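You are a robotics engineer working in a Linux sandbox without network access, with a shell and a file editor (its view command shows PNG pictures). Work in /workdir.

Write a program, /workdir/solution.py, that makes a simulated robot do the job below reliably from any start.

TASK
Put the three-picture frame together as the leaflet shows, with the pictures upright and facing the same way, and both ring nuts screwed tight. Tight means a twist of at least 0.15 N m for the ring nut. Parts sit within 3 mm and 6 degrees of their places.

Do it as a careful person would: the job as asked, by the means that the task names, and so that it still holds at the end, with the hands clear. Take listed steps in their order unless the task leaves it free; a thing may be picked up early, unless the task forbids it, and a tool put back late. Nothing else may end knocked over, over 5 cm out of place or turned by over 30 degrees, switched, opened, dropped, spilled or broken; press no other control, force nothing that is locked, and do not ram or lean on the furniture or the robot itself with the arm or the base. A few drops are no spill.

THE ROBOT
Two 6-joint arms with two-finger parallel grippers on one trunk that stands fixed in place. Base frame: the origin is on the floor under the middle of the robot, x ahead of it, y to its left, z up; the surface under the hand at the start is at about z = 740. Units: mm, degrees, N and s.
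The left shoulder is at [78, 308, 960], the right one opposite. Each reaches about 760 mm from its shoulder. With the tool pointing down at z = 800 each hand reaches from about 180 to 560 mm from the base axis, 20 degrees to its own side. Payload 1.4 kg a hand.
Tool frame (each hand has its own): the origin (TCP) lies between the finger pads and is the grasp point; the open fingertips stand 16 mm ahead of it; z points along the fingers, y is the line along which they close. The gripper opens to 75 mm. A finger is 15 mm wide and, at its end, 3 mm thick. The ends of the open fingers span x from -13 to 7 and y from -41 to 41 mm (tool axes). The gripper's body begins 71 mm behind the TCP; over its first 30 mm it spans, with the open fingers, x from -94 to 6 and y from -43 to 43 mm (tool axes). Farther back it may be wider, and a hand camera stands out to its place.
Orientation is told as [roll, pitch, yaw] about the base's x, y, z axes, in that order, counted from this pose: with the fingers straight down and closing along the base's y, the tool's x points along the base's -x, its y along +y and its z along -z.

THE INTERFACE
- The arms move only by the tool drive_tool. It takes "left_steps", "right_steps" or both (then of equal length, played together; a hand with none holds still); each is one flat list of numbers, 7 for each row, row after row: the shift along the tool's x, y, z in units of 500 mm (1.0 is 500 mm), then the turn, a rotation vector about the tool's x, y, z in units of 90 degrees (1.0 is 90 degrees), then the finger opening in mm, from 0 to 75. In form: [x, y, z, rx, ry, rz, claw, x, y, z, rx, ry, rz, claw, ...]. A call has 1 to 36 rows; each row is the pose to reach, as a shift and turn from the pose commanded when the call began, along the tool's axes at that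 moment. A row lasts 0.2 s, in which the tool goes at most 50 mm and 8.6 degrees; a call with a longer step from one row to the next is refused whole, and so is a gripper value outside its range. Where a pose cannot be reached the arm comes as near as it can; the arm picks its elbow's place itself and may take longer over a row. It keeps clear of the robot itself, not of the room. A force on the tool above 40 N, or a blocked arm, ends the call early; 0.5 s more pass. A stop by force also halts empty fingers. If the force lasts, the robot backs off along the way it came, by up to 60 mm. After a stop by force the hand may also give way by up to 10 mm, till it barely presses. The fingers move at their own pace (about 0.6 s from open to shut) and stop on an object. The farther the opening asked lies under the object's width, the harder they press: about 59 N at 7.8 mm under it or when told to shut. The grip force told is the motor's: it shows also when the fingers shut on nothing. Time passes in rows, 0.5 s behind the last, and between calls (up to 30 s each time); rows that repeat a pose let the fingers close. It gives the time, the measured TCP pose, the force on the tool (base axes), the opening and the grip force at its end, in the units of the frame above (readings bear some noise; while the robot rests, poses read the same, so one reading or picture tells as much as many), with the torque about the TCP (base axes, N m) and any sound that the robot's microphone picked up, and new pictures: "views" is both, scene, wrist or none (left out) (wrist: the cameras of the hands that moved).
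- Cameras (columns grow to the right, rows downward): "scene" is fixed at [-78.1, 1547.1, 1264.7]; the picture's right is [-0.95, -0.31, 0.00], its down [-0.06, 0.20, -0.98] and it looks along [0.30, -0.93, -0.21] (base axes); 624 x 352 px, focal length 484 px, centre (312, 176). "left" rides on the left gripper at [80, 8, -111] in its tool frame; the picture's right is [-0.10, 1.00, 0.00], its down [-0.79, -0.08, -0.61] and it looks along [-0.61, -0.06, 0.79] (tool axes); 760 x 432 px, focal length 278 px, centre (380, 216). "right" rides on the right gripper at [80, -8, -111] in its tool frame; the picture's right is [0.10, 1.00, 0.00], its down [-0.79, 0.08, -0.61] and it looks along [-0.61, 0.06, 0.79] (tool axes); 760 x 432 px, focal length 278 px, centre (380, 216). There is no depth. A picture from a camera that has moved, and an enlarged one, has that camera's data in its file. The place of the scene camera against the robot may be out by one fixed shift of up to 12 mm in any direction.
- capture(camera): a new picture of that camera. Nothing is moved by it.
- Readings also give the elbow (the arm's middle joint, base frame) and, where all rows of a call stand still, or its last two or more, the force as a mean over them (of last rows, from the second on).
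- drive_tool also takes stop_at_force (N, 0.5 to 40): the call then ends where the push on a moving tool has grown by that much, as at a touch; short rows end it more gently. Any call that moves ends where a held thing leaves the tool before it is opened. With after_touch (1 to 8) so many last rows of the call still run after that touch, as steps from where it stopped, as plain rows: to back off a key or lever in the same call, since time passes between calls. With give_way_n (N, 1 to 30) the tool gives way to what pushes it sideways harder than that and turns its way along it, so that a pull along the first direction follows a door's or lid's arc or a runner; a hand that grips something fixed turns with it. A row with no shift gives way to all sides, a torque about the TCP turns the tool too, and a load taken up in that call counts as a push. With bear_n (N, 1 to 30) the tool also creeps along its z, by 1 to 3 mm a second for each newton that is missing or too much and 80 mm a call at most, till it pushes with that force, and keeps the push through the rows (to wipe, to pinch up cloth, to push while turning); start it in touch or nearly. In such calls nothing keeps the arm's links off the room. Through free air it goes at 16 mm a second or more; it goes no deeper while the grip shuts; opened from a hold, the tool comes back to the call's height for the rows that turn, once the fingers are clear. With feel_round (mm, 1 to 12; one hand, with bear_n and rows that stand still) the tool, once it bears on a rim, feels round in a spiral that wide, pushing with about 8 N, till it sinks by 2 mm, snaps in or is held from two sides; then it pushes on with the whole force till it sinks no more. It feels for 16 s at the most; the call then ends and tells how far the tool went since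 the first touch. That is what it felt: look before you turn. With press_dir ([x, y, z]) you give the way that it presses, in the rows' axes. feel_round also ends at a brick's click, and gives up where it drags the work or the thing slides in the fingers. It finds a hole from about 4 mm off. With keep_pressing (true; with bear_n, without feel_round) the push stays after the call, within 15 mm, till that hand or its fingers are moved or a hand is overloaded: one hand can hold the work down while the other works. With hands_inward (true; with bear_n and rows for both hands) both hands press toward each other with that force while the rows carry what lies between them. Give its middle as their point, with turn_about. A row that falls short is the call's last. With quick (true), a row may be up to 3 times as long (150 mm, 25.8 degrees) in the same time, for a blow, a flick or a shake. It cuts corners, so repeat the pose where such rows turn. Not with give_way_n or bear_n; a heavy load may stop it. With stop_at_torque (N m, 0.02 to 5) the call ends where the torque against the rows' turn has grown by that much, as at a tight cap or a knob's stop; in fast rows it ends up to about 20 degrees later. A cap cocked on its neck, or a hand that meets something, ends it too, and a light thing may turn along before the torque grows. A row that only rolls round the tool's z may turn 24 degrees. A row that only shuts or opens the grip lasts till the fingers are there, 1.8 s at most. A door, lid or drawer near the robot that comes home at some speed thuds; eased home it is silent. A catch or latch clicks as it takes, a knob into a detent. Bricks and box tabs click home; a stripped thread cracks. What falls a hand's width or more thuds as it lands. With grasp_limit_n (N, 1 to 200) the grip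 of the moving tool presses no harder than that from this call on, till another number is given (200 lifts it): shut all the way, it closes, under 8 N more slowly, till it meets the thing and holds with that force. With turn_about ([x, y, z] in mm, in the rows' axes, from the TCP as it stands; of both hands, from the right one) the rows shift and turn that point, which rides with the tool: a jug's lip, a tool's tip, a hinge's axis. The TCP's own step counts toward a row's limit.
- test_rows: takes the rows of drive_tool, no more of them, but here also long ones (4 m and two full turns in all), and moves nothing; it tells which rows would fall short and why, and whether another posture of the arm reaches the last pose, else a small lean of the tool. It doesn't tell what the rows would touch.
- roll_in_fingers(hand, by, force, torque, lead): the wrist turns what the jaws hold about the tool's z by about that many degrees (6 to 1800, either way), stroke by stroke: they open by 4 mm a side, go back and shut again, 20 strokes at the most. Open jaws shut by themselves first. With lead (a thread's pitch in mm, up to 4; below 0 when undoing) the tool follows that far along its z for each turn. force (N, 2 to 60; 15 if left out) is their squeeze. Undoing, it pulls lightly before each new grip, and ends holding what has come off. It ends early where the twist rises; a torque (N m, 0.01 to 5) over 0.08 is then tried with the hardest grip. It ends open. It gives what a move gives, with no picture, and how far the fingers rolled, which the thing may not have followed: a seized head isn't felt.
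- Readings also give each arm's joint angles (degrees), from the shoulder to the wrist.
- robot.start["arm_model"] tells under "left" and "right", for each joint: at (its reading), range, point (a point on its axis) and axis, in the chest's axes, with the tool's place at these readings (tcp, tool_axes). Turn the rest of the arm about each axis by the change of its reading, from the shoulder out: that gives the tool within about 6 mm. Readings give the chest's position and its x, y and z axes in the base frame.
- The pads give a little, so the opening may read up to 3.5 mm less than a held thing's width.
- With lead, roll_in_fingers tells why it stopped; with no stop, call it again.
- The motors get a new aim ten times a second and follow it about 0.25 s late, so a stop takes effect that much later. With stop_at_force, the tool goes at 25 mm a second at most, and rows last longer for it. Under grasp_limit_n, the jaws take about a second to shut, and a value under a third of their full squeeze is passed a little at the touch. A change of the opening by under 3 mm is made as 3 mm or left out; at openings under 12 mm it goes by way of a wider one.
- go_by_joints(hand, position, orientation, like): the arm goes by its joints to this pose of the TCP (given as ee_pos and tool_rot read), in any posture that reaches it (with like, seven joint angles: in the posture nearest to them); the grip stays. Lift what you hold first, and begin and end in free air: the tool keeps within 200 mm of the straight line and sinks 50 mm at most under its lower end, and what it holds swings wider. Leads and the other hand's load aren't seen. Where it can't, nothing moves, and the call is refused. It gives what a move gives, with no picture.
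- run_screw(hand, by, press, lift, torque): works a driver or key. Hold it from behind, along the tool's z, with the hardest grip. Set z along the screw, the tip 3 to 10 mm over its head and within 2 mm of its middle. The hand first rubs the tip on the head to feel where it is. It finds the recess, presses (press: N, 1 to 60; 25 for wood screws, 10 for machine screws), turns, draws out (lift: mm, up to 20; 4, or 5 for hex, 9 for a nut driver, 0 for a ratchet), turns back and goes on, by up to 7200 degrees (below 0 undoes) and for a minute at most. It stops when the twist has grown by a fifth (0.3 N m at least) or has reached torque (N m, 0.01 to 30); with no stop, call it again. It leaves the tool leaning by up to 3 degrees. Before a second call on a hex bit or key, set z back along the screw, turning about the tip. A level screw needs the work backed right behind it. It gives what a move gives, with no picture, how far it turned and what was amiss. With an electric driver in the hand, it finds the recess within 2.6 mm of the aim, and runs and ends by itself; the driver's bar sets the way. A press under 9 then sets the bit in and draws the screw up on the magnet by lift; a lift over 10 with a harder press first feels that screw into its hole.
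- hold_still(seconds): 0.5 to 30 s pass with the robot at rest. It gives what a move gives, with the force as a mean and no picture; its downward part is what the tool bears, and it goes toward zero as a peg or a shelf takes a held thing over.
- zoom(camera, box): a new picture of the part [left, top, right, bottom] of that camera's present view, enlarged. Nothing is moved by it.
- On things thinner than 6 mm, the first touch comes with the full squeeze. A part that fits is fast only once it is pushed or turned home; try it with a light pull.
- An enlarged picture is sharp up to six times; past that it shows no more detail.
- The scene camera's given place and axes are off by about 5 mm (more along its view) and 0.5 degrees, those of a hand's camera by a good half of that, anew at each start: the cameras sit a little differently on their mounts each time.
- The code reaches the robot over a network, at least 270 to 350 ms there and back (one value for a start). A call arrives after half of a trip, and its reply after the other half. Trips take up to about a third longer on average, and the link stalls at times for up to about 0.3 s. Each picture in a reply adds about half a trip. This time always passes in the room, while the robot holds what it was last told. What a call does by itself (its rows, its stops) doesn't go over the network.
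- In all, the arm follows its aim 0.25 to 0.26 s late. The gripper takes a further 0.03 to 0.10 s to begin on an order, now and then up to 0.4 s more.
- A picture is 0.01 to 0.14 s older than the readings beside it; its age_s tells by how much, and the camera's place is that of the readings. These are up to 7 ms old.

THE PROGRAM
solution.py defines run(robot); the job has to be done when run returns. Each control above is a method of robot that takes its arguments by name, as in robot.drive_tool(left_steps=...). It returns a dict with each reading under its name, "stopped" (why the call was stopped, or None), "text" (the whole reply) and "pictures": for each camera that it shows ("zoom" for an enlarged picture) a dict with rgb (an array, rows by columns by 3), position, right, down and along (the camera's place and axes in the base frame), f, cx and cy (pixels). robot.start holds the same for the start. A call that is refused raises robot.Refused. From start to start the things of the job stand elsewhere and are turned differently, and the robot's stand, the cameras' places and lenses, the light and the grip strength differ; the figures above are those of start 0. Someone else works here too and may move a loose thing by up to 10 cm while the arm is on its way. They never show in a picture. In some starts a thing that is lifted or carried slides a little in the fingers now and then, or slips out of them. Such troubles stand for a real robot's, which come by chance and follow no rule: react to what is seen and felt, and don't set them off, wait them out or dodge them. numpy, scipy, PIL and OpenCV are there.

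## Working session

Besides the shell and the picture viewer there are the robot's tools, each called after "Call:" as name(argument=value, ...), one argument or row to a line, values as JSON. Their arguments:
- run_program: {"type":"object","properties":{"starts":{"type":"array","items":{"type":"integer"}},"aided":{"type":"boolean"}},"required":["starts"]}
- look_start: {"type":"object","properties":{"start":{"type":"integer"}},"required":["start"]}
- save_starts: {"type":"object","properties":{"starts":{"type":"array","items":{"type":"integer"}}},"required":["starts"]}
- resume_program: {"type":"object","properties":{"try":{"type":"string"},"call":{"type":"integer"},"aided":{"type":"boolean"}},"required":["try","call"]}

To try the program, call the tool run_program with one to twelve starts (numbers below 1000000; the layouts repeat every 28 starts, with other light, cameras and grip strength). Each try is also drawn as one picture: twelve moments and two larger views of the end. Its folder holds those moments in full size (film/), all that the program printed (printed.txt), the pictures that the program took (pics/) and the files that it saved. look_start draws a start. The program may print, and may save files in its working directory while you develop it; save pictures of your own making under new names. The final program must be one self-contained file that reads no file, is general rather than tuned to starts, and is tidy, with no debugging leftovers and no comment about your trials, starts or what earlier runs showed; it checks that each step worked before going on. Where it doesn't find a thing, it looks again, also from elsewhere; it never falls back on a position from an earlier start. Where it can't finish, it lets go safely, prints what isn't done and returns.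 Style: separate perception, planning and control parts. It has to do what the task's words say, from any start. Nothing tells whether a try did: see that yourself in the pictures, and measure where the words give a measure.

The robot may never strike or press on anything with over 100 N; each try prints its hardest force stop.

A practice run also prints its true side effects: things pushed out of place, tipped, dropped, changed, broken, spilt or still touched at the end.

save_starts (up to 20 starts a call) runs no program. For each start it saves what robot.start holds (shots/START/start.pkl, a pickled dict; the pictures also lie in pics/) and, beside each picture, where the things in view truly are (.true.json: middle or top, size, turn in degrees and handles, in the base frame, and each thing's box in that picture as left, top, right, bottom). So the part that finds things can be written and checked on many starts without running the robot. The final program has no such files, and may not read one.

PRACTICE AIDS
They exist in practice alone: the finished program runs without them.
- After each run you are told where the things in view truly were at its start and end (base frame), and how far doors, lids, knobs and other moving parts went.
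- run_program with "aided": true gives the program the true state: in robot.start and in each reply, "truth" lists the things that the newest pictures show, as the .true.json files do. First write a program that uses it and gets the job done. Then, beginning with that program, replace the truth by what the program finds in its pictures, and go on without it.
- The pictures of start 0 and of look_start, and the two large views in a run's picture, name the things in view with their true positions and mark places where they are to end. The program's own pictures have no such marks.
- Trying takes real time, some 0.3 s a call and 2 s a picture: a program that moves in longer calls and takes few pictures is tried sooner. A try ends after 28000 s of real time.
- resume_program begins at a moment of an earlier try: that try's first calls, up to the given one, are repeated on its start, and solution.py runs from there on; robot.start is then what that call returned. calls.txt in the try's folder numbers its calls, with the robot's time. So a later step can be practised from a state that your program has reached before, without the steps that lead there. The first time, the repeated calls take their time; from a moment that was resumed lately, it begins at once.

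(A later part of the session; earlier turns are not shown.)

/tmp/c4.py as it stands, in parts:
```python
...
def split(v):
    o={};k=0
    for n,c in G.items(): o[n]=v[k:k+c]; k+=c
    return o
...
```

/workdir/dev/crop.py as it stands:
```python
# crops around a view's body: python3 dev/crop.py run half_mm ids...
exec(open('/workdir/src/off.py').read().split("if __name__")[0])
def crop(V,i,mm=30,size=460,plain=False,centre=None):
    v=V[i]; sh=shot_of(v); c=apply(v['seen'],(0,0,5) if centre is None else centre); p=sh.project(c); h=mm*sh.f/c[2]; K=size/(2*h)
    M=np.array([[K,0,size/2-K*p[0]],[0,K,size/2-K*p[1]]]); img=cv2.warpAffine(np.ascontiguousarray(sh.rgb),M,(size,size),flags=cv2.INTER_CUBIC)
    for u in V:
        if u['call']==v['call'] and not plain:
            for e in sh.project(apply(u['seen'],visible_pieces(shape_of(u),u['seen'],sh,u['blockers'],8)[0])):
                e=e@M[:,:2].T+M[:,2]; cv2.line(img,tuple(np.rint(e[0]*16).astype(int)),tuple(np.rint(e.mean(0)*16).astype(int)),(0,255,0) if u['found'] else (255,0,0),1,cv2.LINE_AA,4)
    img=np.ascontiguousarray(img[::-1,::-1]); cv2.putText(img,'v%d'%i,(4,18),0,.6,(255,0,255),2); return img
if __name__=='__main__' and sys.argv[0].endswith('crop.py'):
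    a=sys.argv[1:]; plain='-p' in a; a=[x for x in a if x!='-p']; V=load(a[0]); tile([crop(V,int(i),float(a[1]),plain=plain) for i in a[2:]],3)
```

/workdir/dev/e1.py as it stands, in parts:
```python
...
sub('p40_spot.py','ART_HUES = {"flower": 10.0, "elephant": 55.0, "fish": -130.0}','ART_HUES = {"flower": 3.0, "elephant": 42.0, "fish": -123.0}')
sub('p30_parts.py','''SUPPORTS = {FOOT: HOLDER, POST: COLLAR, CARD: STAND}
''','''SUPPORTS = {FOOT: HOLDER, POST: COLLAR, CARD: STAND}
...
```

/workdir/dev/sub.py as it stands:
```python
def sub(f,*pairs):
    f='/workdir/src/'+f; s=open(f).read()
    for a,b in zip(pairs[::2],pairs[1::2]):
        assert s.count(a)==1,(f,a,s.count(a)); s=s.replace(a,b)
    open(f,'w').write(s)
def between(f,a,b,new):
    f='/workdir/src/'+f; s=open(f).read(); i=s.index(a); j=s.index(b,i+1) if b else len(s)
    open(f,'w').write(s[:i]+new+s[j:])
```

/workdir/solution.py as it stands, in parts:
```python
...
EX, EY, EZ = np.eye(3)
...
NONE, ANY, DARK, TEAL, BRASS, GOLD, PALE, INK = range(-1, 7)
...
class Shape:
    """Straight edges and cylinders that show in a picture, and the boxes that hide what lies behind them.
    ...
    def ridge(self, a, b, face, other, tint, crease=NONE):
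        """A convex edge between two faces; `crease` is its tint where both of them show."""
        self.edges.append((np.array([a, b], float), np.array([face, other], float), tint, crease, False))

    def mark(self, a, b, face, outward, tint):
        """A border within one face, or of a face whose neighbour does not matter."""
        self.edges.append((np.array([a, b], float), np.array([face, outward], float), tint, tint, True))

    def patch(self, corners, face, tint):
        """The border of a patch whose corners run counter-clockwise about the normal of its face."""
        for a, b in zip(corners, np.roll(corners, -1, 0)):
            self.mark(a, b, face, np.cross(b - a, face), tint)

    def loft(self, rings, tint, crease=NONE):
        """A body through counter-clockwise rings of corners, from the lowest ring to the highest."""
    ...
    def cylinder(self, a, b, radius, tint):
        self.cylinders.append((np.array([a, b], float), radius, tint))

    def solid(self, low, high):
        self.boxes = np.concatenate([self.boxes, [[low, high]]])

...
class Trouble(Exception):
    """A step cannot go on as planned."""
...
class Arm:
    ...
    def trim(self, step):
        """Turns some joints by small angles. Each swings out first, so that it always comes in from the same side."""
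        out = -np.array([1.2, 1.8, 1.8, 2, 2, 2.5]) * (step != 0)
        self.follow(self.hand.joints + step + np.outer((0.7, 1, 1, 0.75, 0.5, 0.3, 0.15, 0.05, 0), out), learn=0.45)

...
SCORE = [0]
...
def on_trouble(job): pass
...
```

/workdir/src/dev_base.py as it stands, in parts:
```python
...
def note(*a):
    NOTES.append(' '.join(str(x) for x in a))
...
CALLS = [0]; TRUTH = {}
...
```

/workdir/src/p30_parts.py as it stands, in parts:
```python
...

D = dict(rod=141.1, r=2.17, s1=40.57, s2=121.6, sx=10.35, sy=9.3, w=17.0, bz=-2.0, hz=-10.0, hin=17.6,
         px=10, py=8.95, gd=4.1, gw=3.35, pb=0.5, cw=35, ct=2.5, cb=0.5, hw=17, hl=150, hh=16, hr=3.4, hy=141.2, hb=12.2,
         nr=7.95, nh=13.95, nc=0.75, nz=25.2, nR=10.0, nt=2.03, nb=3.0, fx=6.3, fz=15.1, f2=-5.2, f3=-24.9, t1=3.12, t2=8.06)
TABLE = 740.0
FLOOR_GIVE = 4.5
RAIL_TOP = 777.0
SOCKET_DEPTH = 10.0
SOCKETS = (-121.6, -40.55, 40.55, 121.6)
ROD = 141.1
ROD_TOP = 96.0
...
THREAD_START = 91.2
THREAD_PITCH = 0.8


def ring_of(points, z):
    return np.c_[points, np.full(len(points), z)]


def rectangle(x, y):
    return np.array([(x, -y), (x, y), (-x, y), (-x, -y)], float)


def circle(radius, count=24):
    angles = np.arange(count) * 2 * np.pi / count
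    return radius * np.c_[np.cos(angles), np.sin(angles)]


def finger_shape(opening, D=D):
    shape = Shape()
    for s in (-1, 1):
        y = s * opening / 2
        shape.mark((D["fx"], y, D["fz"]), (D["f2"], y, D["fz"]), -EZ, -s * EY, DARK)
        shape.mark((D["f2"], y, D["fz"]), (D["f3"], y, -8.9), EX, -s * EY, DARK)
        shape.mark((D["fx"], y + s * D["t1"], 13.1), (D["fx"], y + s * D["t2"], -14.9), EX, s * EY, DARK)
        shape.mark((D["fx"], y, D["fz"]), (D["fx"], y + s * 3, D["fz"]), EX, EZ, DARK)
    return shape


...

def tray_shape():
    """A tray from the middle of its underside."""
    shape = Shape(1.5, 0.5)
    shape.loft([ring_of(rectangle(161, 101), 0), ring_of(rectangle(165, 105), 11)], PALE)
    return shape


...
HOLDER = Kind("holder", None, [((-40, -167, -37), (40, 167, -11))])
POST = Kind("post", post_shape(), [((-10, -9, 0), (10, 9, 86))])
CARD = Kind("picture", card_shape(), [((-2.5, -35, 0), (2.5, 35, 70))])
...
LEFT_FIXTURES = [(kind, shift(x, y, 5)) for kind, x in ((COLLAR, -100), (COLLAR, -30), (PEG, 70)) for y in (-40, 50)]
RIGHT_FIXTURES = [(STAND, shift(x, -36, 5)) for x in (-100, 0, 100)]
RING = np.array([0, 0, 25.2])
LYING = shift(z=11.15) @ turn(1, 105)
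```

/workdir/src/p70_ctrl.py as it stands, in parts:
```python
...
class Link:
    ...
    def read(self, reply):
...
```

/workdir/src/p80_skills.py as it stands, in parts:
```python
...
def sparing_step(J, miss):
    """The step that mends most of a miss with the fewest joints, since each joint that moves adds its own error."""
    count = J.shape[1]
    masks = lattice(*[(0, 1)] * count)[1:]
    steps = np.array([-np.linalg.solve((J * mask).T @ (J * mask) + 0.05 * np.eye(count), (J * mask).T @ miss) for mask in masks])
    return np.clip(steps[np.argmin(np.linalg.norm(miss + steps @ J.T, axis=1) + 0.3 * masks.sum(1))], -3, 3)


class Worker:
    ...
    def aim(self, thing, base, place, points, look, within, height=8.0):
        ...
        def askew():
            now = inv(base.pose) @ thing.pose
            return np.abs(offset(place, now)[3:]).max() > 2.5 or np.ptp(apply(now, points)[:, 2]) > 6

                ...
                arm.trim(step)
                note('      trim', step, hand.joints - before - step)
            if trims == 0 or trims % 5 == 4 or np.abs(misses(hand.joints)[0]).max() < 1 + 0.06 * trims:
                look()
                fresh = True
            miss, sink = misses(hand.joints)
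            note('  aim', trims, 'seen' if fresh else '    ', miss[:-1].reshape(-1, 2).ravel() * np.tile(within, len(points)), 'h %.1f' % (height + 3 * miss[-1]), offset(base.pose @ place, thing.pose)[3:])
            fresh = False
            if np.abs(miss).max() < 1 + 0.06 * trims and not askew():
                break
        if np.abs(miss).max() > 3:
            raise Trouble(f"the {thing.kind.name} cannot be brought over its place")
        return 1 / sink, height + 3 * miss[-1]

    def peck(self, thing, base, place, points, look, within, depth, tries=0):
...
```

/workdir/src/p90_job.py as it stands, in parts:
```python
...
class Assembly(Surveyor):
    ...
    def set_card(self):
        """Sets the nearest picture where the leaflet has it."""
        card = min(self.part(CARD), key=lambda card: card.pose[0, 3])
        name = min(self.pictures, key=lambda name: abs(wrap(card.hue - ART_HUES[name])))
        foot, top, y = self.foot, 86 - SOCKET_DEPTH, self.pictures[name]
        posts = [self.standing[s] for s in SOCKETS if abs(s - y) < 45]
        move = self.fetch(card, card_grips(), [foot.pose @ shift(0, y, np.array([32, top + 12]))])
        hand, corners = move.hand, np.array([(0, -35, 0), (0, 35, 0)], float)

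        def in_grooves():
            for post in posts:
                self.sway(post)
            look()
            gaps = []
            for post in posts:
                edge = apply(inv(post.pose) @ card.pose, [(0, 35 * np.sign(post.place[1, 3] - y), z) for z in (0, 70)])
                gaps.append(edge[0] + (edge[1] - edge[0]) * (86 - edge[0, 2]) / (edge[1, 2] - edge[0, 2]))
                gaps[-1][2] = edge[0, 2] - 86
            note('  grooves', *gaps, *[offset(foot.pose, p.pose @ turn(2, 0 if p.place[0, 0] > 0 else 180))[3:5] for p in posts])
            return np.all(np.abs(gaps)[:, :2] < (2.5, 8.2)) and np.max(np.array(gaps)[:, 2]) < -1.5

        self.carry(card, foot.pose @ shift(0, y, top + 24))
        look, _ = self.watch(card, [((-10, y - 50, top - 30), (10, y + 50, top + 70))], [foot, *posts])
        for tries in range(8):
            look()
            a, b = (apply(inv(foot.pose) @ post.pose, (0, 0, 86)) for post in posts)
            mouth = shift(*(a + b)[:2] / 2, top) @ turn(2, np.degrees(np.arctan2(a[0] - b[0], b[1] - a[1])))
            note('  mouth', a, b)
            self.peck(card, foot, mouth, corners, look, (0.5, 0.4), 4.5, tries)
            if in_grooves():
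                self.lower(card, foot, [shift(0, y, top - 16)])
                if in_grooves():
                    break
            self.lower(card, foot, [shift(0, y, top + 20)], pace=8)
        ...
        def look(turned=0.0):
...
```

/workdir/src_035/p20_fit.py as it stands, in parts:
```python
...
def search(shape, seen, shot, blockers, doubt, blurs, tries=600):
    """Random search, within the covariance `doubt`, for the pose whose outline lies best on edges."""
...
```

```bash
cd /workdir && for a in "31 483" "40 598" "42 464" "47 395" "47 594" "47 689"; do set -- $a; echo "=== $1 $2"; grep -B9 -A1 "TROUBLE c$2" runs/037_start$1/notes.txt | cut -c1-150; done
```

```text
=== 31 483
DONE c475 t798 the head rail
  v543 l foot rail z1.0 sup 0.00 0 LOST [0.00 0.00 0.00 0.00 0.00 0.00] sd [1.70 1.20 1.90 0.30 0.30 0.20] 0.0s
  v544 l head rail z1.0 sup 0.00 0 LOST [0.00 0.00 0.00 0.00 0.00 0.00] sd [1.70 1.30 1.90 0.30 0.40 0.30] 0.0s
  v545 l tray z1.0 sup 0.98 28  [3.60 -0.03 -0.19 0.17 -0.56 0.06] sd [1.50 1.40 1.20 0.30 0.30 0.40] 0.1s
  v546 l leaflet z1.0 sup 0.99 13  [-0.60 -7.37 1.93 0.58 0.36 1.06] sd [2.60 2.30 2.30 0.60 0.80 0.70] 0.0s
D v547 l ring nut score 0.75  sup [0.87 0.86 0.86] 52 at 544,256 tilt 17 dz 4 true 10
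move ring nut 1.05 left lean 105 16.00 [496.87 313.05 756.05] False
  v548 l ring nut z4.3 sup 0.07 54 LOST [-2.11 0.40 0.29 -0.03 0.31 1.05] sd [2.30 1.00 1.10 0.50 1.00 2.30] 0.3s
  v549 l ring nut z3.2 sup 0.06 46 LOST [-0.01 -1.08 0.95 0.40 -1.89 -0.49] sd [3.80 3.20 3.20 3.00 3.20 3.80] 0.2s
TROUBLE c483 the ring nut is not where it was
  v550 l head rail z1.0 sup 0.91 62  [-1.30 0.03 -0.65 0.24 -0.22 -0.02] sd [3.40 2.70 2.90 0.40 0.60 0.40] 0.2s
=== 40 598
  v526 l tray z1.0 sup 0.95 28  [-1.84 -3.28 3.25 0.39 0.05 0.14] sd [1.70 1.40 1.20 0.30 0.30 0.50] 0.1s
  v527 l tray z1.0 sup 0.00 0 LOST [0.00 0.00 0.00 0.00 0.00 0.00] sd [2.70 1.50 2.20 0.30 0.30 0.50] 0.0s
  v528 l leaflet z1.0 sup 1.00 19  [-0.16 0.27 0.49 -0.00 0.62 -0.20] sd [4.00 4.10 1.90 0.70 0.70 0.80] 0.1s
D v529 l ring nut score 0.77  sup [0.88 0.88 0.88] 46 at 628,52 tilt 0 dz -4 true 13
move ring nut 1.85 left lean 134 17.88 [515.60 239.02 756.39] False
  v530 l ring nut z5.1 sup 0.87 43  [1.44 -0.21 -0.05 -0.20 0.08 -0.18] sd [1.50 1.20 1.70 0.70 0.60 1.20] 0.2s
  v531 l ring nut z5.9 sup 0.79 39  [1.28 0.91 -0.45 -0.33 0.21 -0.05] sd [0.60 0.80 1.10 0.60 0.40 0.90] 0.1s
  near [-2.39 -1.85 -0.79 0.17 -0.20 0.54]
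take ring nut left miss [-1.43 -1.22 0.28 0.06 -0.21 0.56] width 0.00
TROUBLE c598 the ring nut is not in the fingers
  v532 l head rail z1.0 sup 0.81 44  [-1.02 1.19 -1.01 -0.09 -0.37 -0.21] sd [3.50 3.00 3.70 0.40 0.50 0.40] 0.2s
=== 42 464
  v488 l ring nut z4.3 sup 0.92 28  [-0.82 0.01 0.10 0.48 0.07 4.03] sd [2.10 1.30 2.30 5.00 8.00 5.00] 0.2s
  v489 l ring nut z4.4 sup 0.90 29  [0.39 0.15 -0.28 0.97 -2.93 10.18] sd [0.80 0.40 0.90 2.10 0.70 3.40] 0.0s
put down 5 [1.09 -0.93 2.19]
  v490 l ring nut z5.1 sup 0.91 60  [1.30 -2.22 0.39 -2.26 -2.76 10.44] sd [1.70 1.60 1.70 2.50 2.30 2.90] 0.2s
move ring nut 0.34 left lean 73 24.00 [462.13 -123.70 868.00] True
  v491 l ring nut z4.0 sup 0.91 70  [2.32 0.74 1.18 -0.36 -1.17 -0.51] sd [1.50 1.20 1.20 0.50 0.60 1.00] 0.2s
  v492 l ring nut z4.2 sup 0.90 71  [0.34 -0.44 0.21 -0.14 -0.61 -0.21] sd [0.80 0.50 0.50 0.40 0.50 1.00] 0.0s
  near [0.17 -0.17 1.55 0.26 0.37 0.24]
take ring nut left miss [-0.64 0.33 -4.65 -0.09 0.36 0.72]
TROUBLE c464 the fingers do not get around the ring nut
  v493 l head rail z1.0 sup 0.92 53  [-1.93 -0.31 -0.11 0.04 -0.14 -0.04] sd [3.10 2.70 2.70 0.40 0.60 0.40] 0.2s
=== 47 395
  v396 l ring nut z4.0 sup 0.96 28  [-0.47 1.18 0.54 13.44 -0.72 -4.56] sd [2.10 1.30 2.20 5.00 7.90 5.20] 0.2s
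  v397 l ring nut z4.0 sup 0.93 29  [0.16 0.22 0.16 0.64 -0.03 -0.53] sd [0.80 0.30 0.90 1.10 0.70 1.80] 0.0s
put down 5 [-0.08 -0.20 0.62]
  v398 l ring nut z4.6 sup 0.92 59  [0.45 2.97 -0.15 3.73 -2.67 -10.23] sd [1.70 1.60 1.70 2.40 2.30 2.70] 0.2s
move ring nut 0.46 left lean 73 24.00 [415.82 -73.91 868.00] True
  v399 l ring nut z3.8 sup 0.88 70  [0.58 -0.32 0.73 0.11 -0.32 -0.53] sd [1.50 1.20 1.20 0.50 0.60 1.10] 0.2s
  v400 l ring nut z4.1 sup 0.87 68  [0.78 -0.34 -0.03 -0.00 -1.66 -0.78] sd [0.90 0.50 0.50 0.40 0.50 1.10] 0.0s
  near [-0.72 -0.55 -0.73 -0.07 0.28 -0.21]
take ring nut left miss [-0.15 -2.58 -3.04 0.37 0.36 0.02] width 3.40
TROUBLE c395 the ring nut is not in the fingers
  v401 l head rail z1.0 sup 0.93 71  [-1.79 0.07 0.11 0.17 -0.39 0.09] sd [3.10 2.60 2.30 0.40 0.60 0.40] 0.2s
=== 47 594
  v539 l head rail z1.0 sup 0.77 5 LOST [0.17 0.33 0.73 -0.02 0.09 0.01] sd [0.80 1.00 1.20 0.20 0.40 0.30] 0.0s
  v540 l tray z1.0 sup 0.99 27  [-0.01 0.14 0.04 0.03 -0.15 -0.10] sd [1.60 1.50 1.10 0.30 0.30 0.50] 0.1s
  v541 l leaflet z1.0 sup 0.99 13  [-1.19 0.08 -0.48 -0.21 2.36 -0.24] sd [3.00 2.50 2.10 0.80 1.00 1.00] 0.0s
D v542 l ring nut score 0.71  sup [0.84 0.83 0.83] 50 at 514,400 tilt 2 dz -0 true 19
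move ring nut 1.10 left lean 73 24.00 [420.19 207.65 867.99] True
  v543 l ring nut z3.8 sup 0.90 70  [-0.48 0.56 0.58 0.23 -0.68 0.28] sd [1.80 1.30 1.30 0.70 1.40 2.30] 0.2s
  v544 l ring nut z4.0 sup 0.92 72  [1.03 1.04 0.19 0.04 -1.77 0.01] sd [1.10 0.40 0.40 0.40 1.00 2.20] 0.0s
  near [0.26 -0.56 0.13 -0.28 0.89 0.00]
take ring nut left miss [-0.91 -0.15 -1.44 -0.06 0.06 -0.20] width 3.40
TROUBLE c594 the ring nut is not in the fingers
  v545 l head rail z1.0 sup 0.93 69  [-1.36 0.20 -1.00 0.01 -0.01 -0.05] sd [3.10 2.60 2.30 0.40 0.50 0.40] 0.2s
=== 47 689
  v658 l head rail z2.1 sup 0.65 42  [0.28 -0.80 0.36 0.07 1.03 0.04] sd [1.10 1.00 0.90 0.20 0.30 0.30] 0.2s
  v659 l ring nut z2.1 sup 0.80 46  [-0.18 -0.08 0.69 0.37 -0.81 1.69] sd [1.10 0.40 1.00 2.00 2.00 10.00] 0.1s
  v660 r foot rail z4.6 sup 0.00 0 LOST [0.00 0.00 0.00 0.00 0.00 0.00] sd [0.60 0.80 0.20 0.10 0.20 0.20] 0.0s
  v661 r head rail z4.6 sup 0.49 78 LOST [1.25 0.48 -0.34 -0.02 0.14 -0.24] sd [0.50 0.70 0.20 0.10 0.20 0.20] 0.3s
  v662 r ring nut z4.6 sup 0.78 34  [-0.86 1.41 -0.48 -0.87 0.56 -4.36] sd [0.60 0.50 0.30 0.70 1.40 7.40] 0.0s
NUT ON [-0.17 141.08 91.36] ([415.0, 211.0, 887.0], 126.0, 0)
DONE c689 t1332 putting on the left ring nut
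swing left 75.00 -105.00 10.00
ROUTE short 11.84
TROUBLE c689 the right arm has no clear way
  v663 l head rail z1.0 sup 0.93 66  [0.69 -0.79 -1.48 -0.09 -0.12 0.03] sd [3.10 2.60 2.30 0.40 0.50 0.40] 0.2s
```

```bash
cd /workdir && cat > dev/slides.py <<'E'
import re,sys,glob,numpy as np
for d in sorted(glob.glob('runs/03[4-9]_start*')+glob.glob('runs/0[4-9]?_start*')):
    if len(sys.argv)>1 and not any(a in d for a in sys.argv[1:]): continue
    try: L=open(d+'/notes.txt').read().split('\n')
    except: continue
    held=None; n=0
    for i,l in enumerate(L):
        m=re.match(r'take (.*) (left|right) miss .* width',l)
        if m: held=m.group(1),m.group(2)[0]; n=0; continue
        if l.startswith(('  PECK','TROUBLE','put down','DONE')): held=None
        if held and l.startswith('  v') and (' %s %s '%(held[1],held[0])) in l:
            n+=1
            o=np.array(re.search(r'\[(.*?)\]',l).group(1).split(),float); sd=np.array(re.search(r'sd \[(.*?)\]',l).group(1).split(),float)
            if held[0]=='post' and sd[3]>2: continue
            big=(np.abs(o[:3]).max()>(3.5 if n==1 else 1.6)) or (np.abs(o[3:]).max()>(4 if n==1 else 2.0) and held[0]!='ring nut') or 'LOST' in l
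            if big: print(d[5:],n,l[:130])
E
python3 dev/slides.py | head -60
```

```text
034_start6 1   v55 r post z2.0 sup 0.97 43  [3.57 -0.41 -0.98 -0.28 -1.07 -0.48] sd [2.20 0.60 1.10 0.50 1.60 0.50] 0.3s
034_start6 2   v75 l post z2.4 sup 0.92 44  [0.67 0.44 -1.83 0.36 -0.12 -0.33] sd [0.80 0.20 0.60 0.20 0.60 0.50] 0.1s
034_start7 1   v52 r post z1.9 sup 0.99 37  [-2.83 -0.53 -5.81 -0.40 2.22 0.08] sd [2.20 0.60 1.10 0.50 1.60 0.50] 0.2s
035_start1 2   v542 l ring nut z4.1 sup 0.89 32  [1.39 -1.72 0.85 -0.69 -1.49 4.81] sd [0.90 0.60 0.70 1.20 0.80 2.00] 0.0s
035_start1 2   v553 l ring nut z1.6 sup 0.76 42  [2.02 0.05 -0.04 0.13 -4.04 -0.66] sd [0.70 0.20 0.30 0.40 1.00 2.70] 0.0s
035_start1 3   v559 l ring nut z1.7 sup 0.77 42  [2.46 0.07 0.26 0.22 -4.42 -1.01] sd [0.80 0.20 0.40 0.40 1.00 2.70] 0.0s
035_start1 4   v565 l ring nut z1.6 sup 0.77 42  [2.90 0.02 0.21 0.17 -4.46 -1.91] sd [0.80 0.20 0.40 0.40 1.10 2.70] 0.0s
035_start10 2   v471 r head rail z1.0 sup 0.77 28  [-0.05 0.13 -2.61 -0.23 0.04 -0.25] sd [0.20 1.10 0.50 0.60 0.40 0.20] 0.1s
035_start12 1   v100 l post z2.2 sup 0.94 41  [3.86 0.58 -0.64 0.41 -1.95 0.33] sd [2.20 0.60 1.10 0.40 1.60 0.50] 0.2s
035_start14 4   v895 r ring nut z1.8 sup 0.89 42  [2.23 -0.18 0.67 0.04 1.74 2.12] sd [0.90 0.30 0.40 0.80 1.40 2.60] 0.0s
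035_start14 5   v901 r ring nut z1.8 sup 0.90 42  [2.97 -0.25 0.58 -0.06 0.71 2.47] sd [0.80 0.20 0.30 0.60 1.10 2.60] 0.0s
035_start14 6   v907 r ring nut z1.8 sup 0.91 42  [2.63 -0.24 0.53 0.00 1.06 2.08] sd [0.80 0.20 0.30 0.50 1.00 2.60] 0.0s
035_start5 2   v107 l post z2.2 sup 0.93 39  [-1.86 0.39 1.44 0.06 -0.57 0.45] sd [1.30 0.20 0.50 0.20 0.90 0.50] 0.0s
035_start5 2   v282 r picture z2.4 sup 0.95 28  [1.61 -0.20 0.86 -0.28 -1.25 -0.02] sd [0.70 0.20 0.40 0.20 0.60 0.30] 0.0s
035_start5 2   v579 r ring nut z1.9 sup 0.92 42  [1.78 0.11 -0.01 0.23 -3.46 -1.09] sd [0.80 0.20 0.40 0.40 1.00 2.40] 0.0s
035_start5 2   v885 r ring nut z1.8 sup 0.89 42  [1.73 0.04 -0.06 0.08 -3.32 0.62] sd [0.70 0.20 0.40 0.40 0.90 2.60] 0.0s
035_start8 2   v366 r head rail z1.0 sup 0.98 17  [-0.03 -0.10 -3.88 -0.06 0.04 0.20] sd [0.20 1.10 0.80 0.90 0.40 0.20] 0.0s
035_start8 1   v453 l ring nut z3.4 sup 0.78 53  [-0.54 3.63 2.04 6.76 -0.85 1.32] sd [2.10 2.00 2.80 6.00 7.20 5.00] 0.2s
035_start8 1   v644 l ring nut z5.3 sup 0.98 16  [2.00 1.14 4.15 -12.66 4.19 -2.47] sd [2.10 1.50 2.40 5.10 7.70 5.40] 0.2s
035_start9 2   v85 l post z2.5 sup 0.93 36  [0.71 -0.25 -2.81 0.03 0.17 -0.60] sd [0.80 0.20 0.70 0.20 0.60 0.50] 0.0s
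035_start9 2   v265 r picture z1.9 sup 0.91 42  [2.66 0.09 0.53 -0.05 -4.13 0.22] sd [0.70 0.20 0.40 0.20 0.60 0.40] 0.0s
035_start9 2   v382 r picture z2.3 sup 0.99 25  [1.77 0.07 0.92 -0.14 -2.54 -0.04] sd [0.70 0.20 0.40 0.20 0.60 0.30] 0.0s
035_start9 2   v487 l ring nut z4.4 sup 0.90 26 LOST [1.52 -0.53 0.44 0.82 3.64 6.20] sd [0.80 0.50 0.90 1.60 0.70 1.70] 0.1s
035_start9 3   v488 l ring nut z2.7 sup 0.90 18  [1.75 -0.84 0.74 -1.01 3.90 1.81] sd [3.90 1.40 4.40 3.00 7.70 2.00] 0.2s
036_start1 2   v117 l post z2.4 sup 0.93 37  [0.79 -0.31 -2.76 -0.25 -0.27 0.01] sd [0.80 0.20 0.60 0.20 0.60 0.50] 0.0s
036_start12 3   v136 l post z1.6 sup 0.99 33  [-1.67 -0.02 -2.77 -0.02 0.34 -0.08] sd [11.30 1.40 4.70 1.00 8.10 1.10] 0.2s
036_start12 3   v362 r head rail z1.0 sup 0.98 29  [-0.00 -2.09 -0.05 0.08 0.09 0.01] sd [0.50 4.80 4.10 8.00 1.10 1.00] 0.1s
036_start12 2   v414 r head rail z1.0 sup 0.99 28  [0.03 -0.50 -2.80 -0.01 0.06 -0.15] sd [0.20 1.10 0.50 0.50 0.40 0.20] 0.1s
036_start12 3   v416 r head rail z1.0 sup 0.99 29  [0.06 -2.51 -1.53 -0.14 0.02 -0.07] sd [0.50 5.00 4.10 8.00 1.10 1.00] 0.1s
036_start12 3   v469 r head rail z1.0 sup 0.96 30  [0.01 -1.62 -0.10 0.05 0.23 -0.00] sd [0.50 5.00 4.10 8.00 1.10 1.00] 0.1s
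036_start14 2   v377 r head rail z1.0 sup 0.94 29  [-0.05 -2.51 -0.06 0.14 0.18 0.07] sd [0.20 1.10 0.50 0.50 0.40 0.20] 0.1s
036_start14 3   v379 r head rail z1.0 sup 0.99 32  [-0.05 -12.38 -0.39 0.35 0.29 0.04] sd [0.50 4.90 4.10 8.00 1.10 1.00] 0.1s
036_start15 2   v141 r picture z2.5 sup 0.90 32  [2.00 0.10 1.99 -0.04 -3.75 0.09] sd [0.70 0.20 0.50 0.30 0.60 0.30] 0.1s
036_start15 2   v335 r picture z2.3 sup 0.99 23  [2.25 -0.06 1.93 -0.30 -2.99 0.10] sd [0.70 0.20 0.40 0.30 0.60 0.30] 0.1s
036_start19 2   v146 l picture z1.4 sup 0.90 27  [-0.02 2.06 -0.51 2.11 0.02 0.25] sd [0.20 1.70 0.70 1.40 0.30 0.30] 0.0s
037_start29 2   v460 r head rail z1.0 sup 0.99 28  [0.00 0.53 -3.43 -0.25 -0.03 0.23] sd [0.20 1.10 0.50 0.60 0.40 0.20] 0.1s
037_start40 1   v48 l post z2.3 sup 0.91 41  [3.59 -0.04 -0.91 0.03 -1.29 -0.37] sd [2.20 0.60 1.10 0.50 1.60 0.50] 0.2s
037_start40 2   v454 r ring nut z1.7 sup 0.91 42  [1.88 0.18 -0.06 0.30 -3.76 -2.20] sd [0.70 0.20 0.40 0.40 0.90 2.30] 0.0s
037_start40 2   v583 l ring nut z5.0 sup 0.79 24  [1.47 -0.24 1.83 4.66 -0.30 2.96] sd [0.80 0.60 1.50 2.20 0.80 2.60] 0.0s
037_start42 3   v558 l ring nut z1.8 sup 0.85 34  [2.03 -0.11 -0.06 -0.24 -3.66 1.56] sd [0.70 0.20 0.40 0.40 1.10 2.60] 0.0s
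037_start42 1   v620 l ring nut z5.2 sup 0.69 29  [5.25 0.95 3.10 -9.86 -12.48 -4.59] sd [2.00 1.60 2.50 5.10 7.70 5.40] 0.2s
037_start42 2   v621 l ring nut z4.6 sup 0.69 32  [1.51 0.04 1.61 -5.22 -0.47 -6.56] sd [1.00 0.40 1.40 2.60 0.80 3.30] 0.1s
037_start43 2   v424 r picture z2.3 sup 0.98 28  [1.46 0.20 0.97 0.12 -2.80 -0.06] sd [0.70 0.20 0.40 0.30 0.60 0.30] 0.0s
037_start43 1   v569 l ring nut z3.7 sup 0.91 65  [-0.62 4.32 -0.59 10.02 -0.36 4.81] sd [4.20 2.80 2.80 5.00 8.00 5.00] 0.2s
037_start43 2   v576 l ring nut z1.6 sup 0.91 40  [1.61 0.00 -0.04 -0.04 -3.11 0.87] sd [0.70 0.20 0.40 0.40 0.90 2.40] 0.0s
037_start44 3   v112 r post z2.5 sup 0.80 44  [-0.23 -0.01 -2.36 -0.44 0.31 -0.14] sd [0.20 0.70 0.60 0.60 0.20 0.40] 0.0s
037_start44 1   v522 l ring nut z4.7 sup 0.91 30  [1.98 4.28 2.96 -2.29 -16.95 12.30] sd [1.90 1.70 2.70 5.80 7.40 5.10] 0.2s
037_start44 2   v539 r ring nut z1.8 sup 0.90 42  [2.10 0.16 0.09 0.29 -3.77 -1.09] sd [0.70 0.20 0.40 0.40 0.90 2.30] 0.0s
037_start44 3   v545 r ring nut z1.8 sup 0.91 42  [2.10 0.17 0.13 0.34 -3.28 -0.48] sd [0.70 0.20 0.30 0.40 0.90 2.30] 0.0s
037_start46 2   v70 l post z2.5 sup 0.95 31  [0.77 -0.30 -1.62 0.10 1.43 -0.19] sd [0.80 0.20 0.70 0.20 0.60 0.50] 0.0s
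037_start46 2   v118 l post z2.5 sup 0.93 35  [0.15 -0.24 -2.10 -0.09 0.42 -0.19] sd [0.80 0.20 0.60 0.20 0.60 0.50] 0.0s
037_start47 2   v163 l picture z1.2 sup 0.95 21  [-0.17 -1.65 -0.69 -0.87 0.09 0.08] sd [0.30 2.20 1.20 1.60 0.20 0.40] 0.0s
037_start47 3   v617 l ring nut z1.2 sup 0.84 32  [2.10 0.11 0.29 0.06 -3.56 -1.65] sd [5.60 0.70 4.40 1.10 8.00 2.90] 0.2s
037_start47 5   v629 l ring nut z1.2 sup 0.85 32  [2.10 0.06 0.23 -0.03 -2.09 -1.52] sd [5.70 0.70 4.40 1.20 8.10 3.00] 0.1s
037_start47 6   v635 l ring nut z1.6 sup 0.92 42  [1.75 0.12 0.40 0.11 -1.96 -3.43] sd [0.90 0.30 0.40 0.90 1.50 2.90] 0.0s
037_start47 7   v641 l ring nut z1.2 sup 0.88 32  [2.38 0.12 0.31 0.22 -2.48 -1.33] sd [5.70 0.70 4.30 1.20 8.10 3.10] 0.1s
```

```bash
cd /workdir && for s in 29 31 40 42 43 44 46 47; do echo "== $s"; W=150 ./nt 037_start$s | grep -B5 'DONE.*tightening' | grep 'twist\|nut z' | cut -c1-42 | tr -s ' ' | tr '\n' '|'; echo; done; W=150 ./nt 037_start46 | tail -42 | cut -c1-60 | tr -s ' ' | tr '\n' '|'
```

```text
== 29
 twist 5.00 0.30 15.10| twist -5.00 0.39 15.10| twist -15.00 0.40 15.50| twist -25.00 0.47 15.50| nut z 86.57 slip -31 1 ([465.0, 61.0, 88| twist -80.00 0.39 15.10| nut z 86.40 slip 15 1 ([465.0, -221.0, 8| twist 90.00 0.42 15.10| twist 80.00 0.46 15.50| nut z 86.44 slip 6 1 ([465.0, -221.0, 88|
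== 31
 twist 35.00 0.25 14.90| twist 25.00 0.30 14.90| twist 15.00 0.43 14.90| twist 5.00 0.49 15.10| nut z 86.42 slip 5 1 ([415.0, 62.0, 882.| nut z 86.47 slip -27 1 ([415.0, -220.0, | twist 95.00 0.36 15.60| twist 85.00 0.41 15.60| twist 75.00 0.50 15.60| nut z 86.40 slip 2 1 ([415.0, -220.0, 88|
== 40
 twist 25.00 0.22 14.60| twist 15.00 0.30 14.60| twist 5.00 0.44 14.60| twist -5.00 0.50 15.00| nut z 86.96 slip 11 1 ([516.0, 12.0, 882| twist 35.00 0.31 15.30| twist 25.00 0.36 15.30| twist 15.00 0.40 15.30| twist 5.00 0.47 15.30| nut z 86.20 slip 3 1 ([515.0, -270.0, 88|
== 42
 twist -75.00 0.38 14.70| twist -85.00 0.42 15.00| twist -95.00 0.43 15.30| twist -105.00 0.51 15.30| nut z 85.84 slip 65 1 ([465.0, 161.0, 88| twist -35.00 0.32 14.70| twist -45.00 0.35 14.70| twist -55.00 0.36 15.30| twist -65.00 0.36 15.60| nut z 86.22 slip 29 1 ([464.0, -121.0, 8|
== 43
 twist 60.00 0.07 14.90| twist 50.00 0.22 14.90| twist 40.00 0.43 14.90| twist 30.00 0.46 14.90| nut z 86.53 slip 6 1 ([416.0, 161.0, 882| twist 50.00 0.43 15.10| twist 40.00 0.43 14.60| twist 30.00 0.43 14.90| twist 20.00 0.47 15.10| nut z 86.52 slip 58 1 ([415.0, -121.0, 8|
== 44
 twist 25.00 0.29 14.90| twist 15.00 0.32 14.90| twist 5.00 0.41 14.90| twist -5.00 0.48 14.90| nut z 86.74 slip 22 1 ([466.0, 11.0, 882| twist 50.00 0.30 22.10| twist 40.00 0.38 22.10| twist 30.00 0.39 22.40| twist 20.00 0.50 22.40| nut z 86.65 slip 3 1 ([465.0, -270.0, 88|
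== 46
 twist 15.00 0.22 14.80| twist 5.00 0.42 14.80| twist -5.00 0.42 14.80| twist -15.00 0.49 15.00| nut z 86.81 slip -33 1 ([465.0, 61.0, 88| twist -25.00 0.44 15.00| twist -35.00 0.44 14.60| twist -45.00 0.44 14.10| twist -55.00 0.44 3.60| nut z 86.57 slip 107 8 ([465.0, -220.0, |
== 47
 twist 45.00 0.12 15.10| twist 35.00 0.12 15.10| twist 25.00 0.37 15.10| twist 15.00 0.47 15.30| nut z 86.30 slip 5 1 ([415.0, 211.0, 882| nut z 86.50 slip 9 1 ([415.0, -71.0, 882| twist 110.00 0.32 14.70| twist 100.00 0.43 14.70| twist 90.00 0.45 14.90| nut z 86.40 slip 6 8 ([415.0, -71.0, 882|
 twist -45.00 0.12 22.40| twist -55.00 0.12 22.40| twist -65.00 0.12 22.40| twist -75.00 0.13 22.40| nut z 86.78 slip 1 1 ([465.0, -221.0, 882.0], -160.0, 0) (| twist 95.00 0.12 22.30| twist 85.00 0.12 22.30| twist 75.00 0.15 22.30| twist 65.00 0.15 22.30| twist 55.00 0.15 22.30| twist 45.00 0.15 22.30| twist 35.00 0.15 22.30| twist 25.00 0.18 22.30| twist 15.00 0.18 22.30| twist 5.00 0.18 22.30| twist -5.00 0.18 22.30| twist -15.00 0.18 22.30| twist -25.00 0.18 22.30| twist -35.00 0.19 22.30| twist -45.00 0.20 22.30| twist -55.00 0.22 22.30| twist -65.00 0.22 22.30| twist -75.00 0.24 22.30| nut z 86.57 slip 2 1 ([465.0, -220.0, 882.0], 21.0, 0) ([4| twist 95.00 0.21 22.10| twist 85.00 0.21 21.20| twist 75.00 0.21 15.50| twist 65.00 0.21 14.80| twist 55.00 0.26 14.60| twist 45.00 0.26 14.60| twist 35.00 0.28 14.60| twist 25.00 0.30 14.60| twist 15.00 0.30 14.60| twist 5.00 0.34 14.60| twist -5.00 0.38 14.60| twist -15.00 0.44 14.80| twist -25.00 0.44 15.00| twist -35.00 0.44 14.60| twist -45.00 0.44 14.10| twist -55.00 0.44 3.60| nut z 86.57 slip 107 8 ([465.0, -220.0, 882.0], -32.0, 0) |DONE c832 t1643 tightening the right ring nut|
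```

```bash
cd /workdir && cp -r src src_037 && grep -n 'note\|SCORE\|report(\|step_done\|on_trouble\|fresh\|before\|CALLS\|LOG\|D\[' src/p[0-9]*.py | cut -c1-110 | grep -v 'p30_parts' ; cat dev/sub.py; cat dev/ck.py; grep -n 'D\b' src/off.py dev/crop.py | head
```

```text
src/p10_geom.py:62:    return np.concatenate([D[..., :3, 3], Rotation.from_matrix(D[..., :3, :3]).as_rotvec(de
src/p10_geom.py:141:    """The poses of the six joints and, last, of the tool; `seats` tells how each joint si
src/p40_spot.py:103:        SCORE[0] = least
src/p60_plan.py:121:        note('ROUTE short', short)
src/p60_plan.py:171:        ones have failed before."""
src/p80_skills.py:80:            note('  near', offset(thing.pose @ grip.tool @ shift(z=-22), hand.pose))
src/p80_skills.py:87:            note('take', thing.kind.name, hand.side, 'miss', miss)
src/p80_skills.py:93:        note('take', thing.kind.name, hand.side, 'miss', miss, 'width', hand.opening)
src/p80_skills.py:129:            note('put down', depth, thing.pose[:3, 3] - place[:3, 3])
src/p80_skills.py:139:                note('move', thing.kind.name, '%.2f' % move.cost, move.hand.side, 'lean 
src/p80_skills.py:185:        fresh = False
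src/p80_skills.py:190:                note('  level', offset(base.pose @ place, thing.pose)[3:], arm.centre)
src/p80_skills.py:194:                step, before = np.eye(6)[joints].T @ sparing_step(J, miss), hand.joints
src/p80_skills.py:196:                note('      trim', step, hand.joints - before - step)
src/p80_skills.py:199:                fresh = True
src/p80_skills.py:201:            note('  aim', trims, 'seen' if fresh else '    ', miss[:-1].reshape(-1, 2).r
src/p80_skills.py:202:            fresh = False
src/p80_skills.py:213:        note('  PECK c%d' % CALLS[0], *(apply(inv(base.pose) @ thing.pose, points) - app
src/p85_survey.py:88:            note('ORIENT', hand.side, ground is not None and ground[:2, 3], *['%.2f/%d' %
src/p85_survey.py:140:        note_discovery(hand, kind, shot, ground, fit, fits, hand.camera @ fit.seen @ inv
src/p90_job.py:41:                note('TROUBLE c%d' % CALLS[0], trouble); on_trouble(self)
src/p90_job.py:116:        report(self)
src/p90_job.py:145:                    note('  view', unit(point - hand.camera[:3, 3]), point - watcher.camera
src/p90_job.py:176:            note('    corner', stroke[-1], corner_at(), offset(foot.pose @ seat, post.pose)
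src/p90_job.py:196:            note('  seen', offset(foot.pose @ seat, post.pose))
src/p90_job.py:204:        note('POST', y, offset(foot.pose @ seat, post.pose), truth_of('grooved post', post.
src/p90_job.py:231:            note('  grooves', *gaps, *[offset(foot.pose, p.pose @ turn(2, 0 if p.place[0, 0
src/p90_job.py:240:            note('  mouth', a, b)
src/p90_job.py:250:        note('card in', offset(foot.pose @ shift(0, y, 0), card.pose))
src/p90_job.py:257:        note('CARD', y, offset(foot.pose @ shift(0, y, 0), card.pose), *[offset(foot.pose, 
src/p90_job.py:268:            note('  ends', *(apply(inv(foot.pose) @ head.pose @ facing, holes) - holes))
src/p90_job.py:294:        note('  ends after', *(apply(inv(foot.pose) @ head.pose @ facing, holes) - holes))
src/p90_job.py:310:            note('  nut at', offset(foot.pose @ mouth, nut.pose))
src/p90_job.py:334:        note('NUT ON', nut.place[:3, 3], truth_of('ring nut', nut.pose[:3, 3]))
src/p90_job.py:351:        note('swing', hand.side, yaws[0], yaws[-1], 180 - tilt_of(grip.tool))
src/p90_job.py:373:            note('  nut z %.2f' % nut.place[2, 3], 'slip %.0f' % yaw_of(inv(place) @ nut.pl
src/p90_job.py:385:                    note('    twist', yaws[done - 1], twist, hand.opening)
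src/p99_run.py:5:        step_done(job, steps[0][0])
def sub(f,*pairs):
    f='/workdir/src/'+f; s=open(f).read()
    for a,b in zip(pairs[::2],pairs[1::2]):
        assert s.count(a)==1,(f,a,s.count(a)); s=s.replace(a,b)
    open(f,'w').write(s)
def between(f,a,b,new):
    f='/workdir/src/'+f; s=open(f).read(); i=s.index(a); j=s.index(b,i+1) if b else len(s)
    open(f,'w').write(s[:i]+new+s[j:])
import sys; _a=sys.argv; sys.argv=['x']
exec(open('/workdir/solution.py').read())
sys.argv=_a
def load(p):
    ROBOT[0]=None
    return _U(open(p,'rb')).load()[0]
```

```bash
cd /workdir && python3 - <<'E'
import sys; sys.path.insert(0,'dev')
from sub import *
between('p30_parts.py', 'D = dict(', 'TABLE = 740.0', '')
between('p30_parts.py', 'def finger_shape', 'def tray_shape', '''def finger_shape(opening):
    """The tips of both fingers, in the tool frame."""
    shape = Shape()
    for s in (-1, 1):
        y = s * opening / 2
        shape.mark((6.3, y, 15.1), (-5.2, y, 15.1), -EZ, -s * EY, DARK)
        shape.mark((-5.2, y, 15.1), (-24.9, y, -8.9), EX, -s * EY, DARK)
        shape.mark((6.3, y + s * 3.12, 13.1), (6.3, y + s * 8.06, -14.9), EX, s * EY, DARK)
        shape.mark((6.3, y, 15.1), (6.3, y + s * 3, 15.1), EX, EZ, DARK)
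    return shape


def foot_shape():
    """The foot rail in its holder, from the middle of its top face."""
    shape = Shape()
    shape.solid((-17, -150, -20), (17, 150, 0))
    for s in (-1, 1):
        shape.ridge((s * 17, -150, 0), (s * 17, 150, 0), EZ, s * EX, DARK)
        shape.ridge((-17, s * 149.8, 0), (17, s * 149.8, 0), EZ, s * EY, DARK, ANY)
        shape.mark((s * 17, -140, -2), (s * 17, 140, -2), s * EX, EZ, GOLD)
        shape.mark((s * 17.6, -148, -10), (s * 17.6, 148, -10), s * EX, -EZ, DARK)
        shape.cylinder((0, s * ROD, 3), (0, s * ROD, 81), 2.17, BRASS)
        shape.cylinder((0, s * ROD, 84), (0, s * ROD, 93), 2.4, BRASS)
        shape.solid((-1.8, s * ROD - 1.8, 0), (1.8, s * ROD + 1.8, ROD_TOP))
    for y in SOCKETS:
        shape.patch(ring_of(rectangle(10.35, 9.3) + (0, y), 0), EZ, DARK)
    return shape


def post_shape():
    """A post from the middle of its lower end; the grooves face along y."""
    shape, x, y, slot, floor = Shape(), 10, 8.95, 3.35, 4.85
    half = np.array([(x, y), (slot, y), (slot, floor), (-slot, floor), (-slot, y), (-x, y)])
    shape.loft([ring_of(np.r_[half, -half], z) for z in (0, POST_HEIGHT)], TEAL, ANY)
    shape.solid((slot, -y, 0), (x, y, POST_HEIGHT))
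    shape.solid((-x, -y, 0), (-slot, y, POST_HEIGHT))
    shape.solid((-x, -floor, 0), (x, floor, POST_HEIGHT))
    return shape


def card_shape():
    """A picture from the middle of its lower edge; it faces along -x."""
    shape = Shape()
    shape.loft([ring_of(rectangle(2.5, 35), z) for z in (0, 70)], ANY, ANY)
    shape.solid((-2.5, -35, 0), (2.5, 35, 70))
    return shape


def head_shape():
    """The head rail from the middle of its underside."""
    shape = Shape()
    shape.loft([ring_of(rectangle(17, 150), z) for z in (0, 16)], DARK, ANY)
    shape.solid((-17, -150, 0), (17, 150, 16))
    for s in (-1, 1):
        shape.patch(ring_of(circle(3.4, 10) + (0, s * ROD), 16), EZ, DARK)
        shape.mark((s * 17, -140, 12.2), (s * 17, 140, 12.2), s * EX, EZ, GOLD)
    return shape


def nut_shape():
    """A ring nut from the middle of its seating face; one looks through its ring along x."""
    shape = Shape()
    shape.loft([ring_of(circle(radius), z) for radius, z in ((7.2, 0), (7.95, 0.75), (7.95, 13.2), (7.2, 13.95))], BRASS)
    for x, y in ((5.4, 5.4), (7.1, 2.8), (2.8, 7.1)):
        shape.solid((-x, -y, 0), (x, y, 13.95))
    ring = np.c_[np.zeros(12), circle(10, 12)] + RING
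    for a, b in zip(ring, np.roll(ring, -1, 0)):
        if (a + b)[2] / 2 > 16.5:
            shape.cylinder(a, b, 2.03, BRASS)
    return shape


''')
sub('p30_parts.py', "SOCKET_DEPTH = 10.0\n", "SOCKET_DEPTH = 10.0\nPOST_HEIGHT = 86.0\n",
    "THREAD_PITCH = 0.8\n", "THREAD_PITCH = 0.8\nRING = np.array([0, 0, 25.2])\n",
    "for x in (-100, 0, 100)]\nRING = np.array([0, 0, 25.2])\n", "for x in (-100, 0, 100)]\n",
    "(10, 9, 86))]", "(10, 9, POST_HEIGHT))]")
sub('p80_skills.py', "        fresh = False\n        for trims in range(15):", "        for trims in range(24):",
    "                step, before = np.eye(6)[joints].T @ sparing_step(J, miss), hand.joints\n                arm.trim(step)\n                note('      trim', step, hand.joints - before - step)\n",
    "                arm.trim(np.eye(6)[joints].T @ sparing_step(J, miss))\n",
    "                look()\n                fresh = True\n", "                look()\n",
    "'seen' if fresh else '    ', ", "",
    "            fresh = False\n", "",
    """not askew():
                break
        if np.abs(miss).max() > 3:
            raise Trouble(f"the {thing.kind.name} cannot be brought over its place")
        return 1 / sink, height + 3 * miss[-1]
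""", """not askew():
                return 1 / sink, height + 3 * miss[-1]
        raise Trouble(f"the {thing.kind.name} cannot be brought over its place")
""")
sub('p90_job.py', "86 - SOCKET_DEPTH", "POST_HEIGHT - SOCKET_DEPTH", "(86 - edge[0, 2])", "(POST_HEIGHT - edge[0, 2])", "edge[0, 2] - 86", "edge[0, 2] - POST_HEIGHT", "(0, 0, 86)) for post", "(0, 0, POST_HEIGHT)) for post",
    "note('TROUBLE c%d' % CALLS[0], trouble); on_trouble(self)", "note('TROUBLE c%d' % CALLS[0], trouble)")
E
cat > mk.sh <<'E'
#!/bin/bash
# ./mk.sh            -> the final single file (logging lines stripped)
# ./mk.sh dev files  -> development build
python3 - "$@" <<'P'
import sys, glob, re
parts = [open(f).read().strip('\n') for f in sorted(glob.glob('/workdir/src/p[0-9]*.py'))]
text = '\n\n\n'.join(parts) + '\n'
if len(sys.argv) > 1:
    text += ''.join(open(f).read() for f in ['/workdir/src/dev_base.py'] + sys.argv[1:])
else:
    text = ''.join(l for l in text.splitlines(True) if not re.match(r'\s*(note\(|note_discovery\(|report\(|step_done\(|SCORE\[)', l))
open('/workdir/solution.py', 'w').write(text)
P
cd /workdir && python3 -c "import solution"
E
./mk.sh && wc solution.py && python3 -m pyflakes solution.py; awk 'length>120' solution.py | wc -l; awk 'length>140' solution.py | wc -l; awk 'length>160' solution.py | wc -l
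```

```text
  2174  14237 116350 solution.py
91
13
1
python3.13: No module named pyflakes
```

```bash
cd /workdir && cat > dev/after.py <<'E'
import re,glob,numpy as np,sys
np.set_printoptions(precision=2,suppress=True,linewidth=200)
R={'POST':[], 'CARD':[], 'HEAD':[]}; lost={k:0 for k in R}
for d in sorted(glob.glob('runs/03[4-9]_start*')):
    L=open(d+'/notes.txt').read().split('\n')
    for i,l in enumerate(L):
        if l.startswith(('POST','CARD')):
            k=l[:4]; R[k].append(np.array(re.search(r'\[(.*?)\]',l).group(1).split(),float))
            if 'LOST' in L[i-1]: lost[k]+=1; print(d,k,L[i-1][:100])
        if l.startswith('  ends after'):
            R['HEAD'].append(np.array(' '.join(re.findall(r'\[(.*?)\]',l)).split(),float))
for k,v in R.items():
    v=np.array(v); print(k,len(v),'lost',lost[k],'\n min',v.min(0),'\n max',v.max(0),'\n sd',v.std(0))
E
python3 dev/after.py
```

```text
runs/036_start12 CARD   v286 r picture z3.3 sup 0.52 23 LOST [-0.04 -0.01 0.52 -0.07 -0.21 0.26] sd [0.70 0.60 3.00 0.30 0
runs/036_start19 CARD   v194 l picture z2.4 sup 0.00 0 LOST [0.00 0.00 0.00 0.00 0.00 0.00] sd [0.70 1.30 3.00 0.40 0.60 0
runs/037_start47 CARD   v203 l picture z2.2 sup 0.99 7 LOST [-0.07 0.25 0.28 0.04 -0.06 -0.52] sd [0.60 1.20 3.00 0.40 0.5
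POST 127 lost 0 
 min [-0.85 -0.96 -1.94 -0.89 -1.44 -1.46] 
 max [1.46 0.99 0.54 1.5  1.29 1.62] 
 sd [0.46 0.33 0.49 0.33 0.56 0.58]
CARD 72 lost 3 
 min [-0.13 -0.05 -2.19 -0.11 -0.85 -0.67] 
 max [0.79 0.   1.4  0.11 0.02 0.47] 
 sd [0.27 0.01 0.53 0.04 0.33 0.2 ]
HEAD 15 lost 0 
 min [-0.06 -1.15 70.03 -0.69 -1.16 69.98] 
 max [ 1.33  0.89 71.04  1.86  0.89 72.1 ] 
 sd [0.38 0.58 0.3  0.74 0.58 0.57]
```

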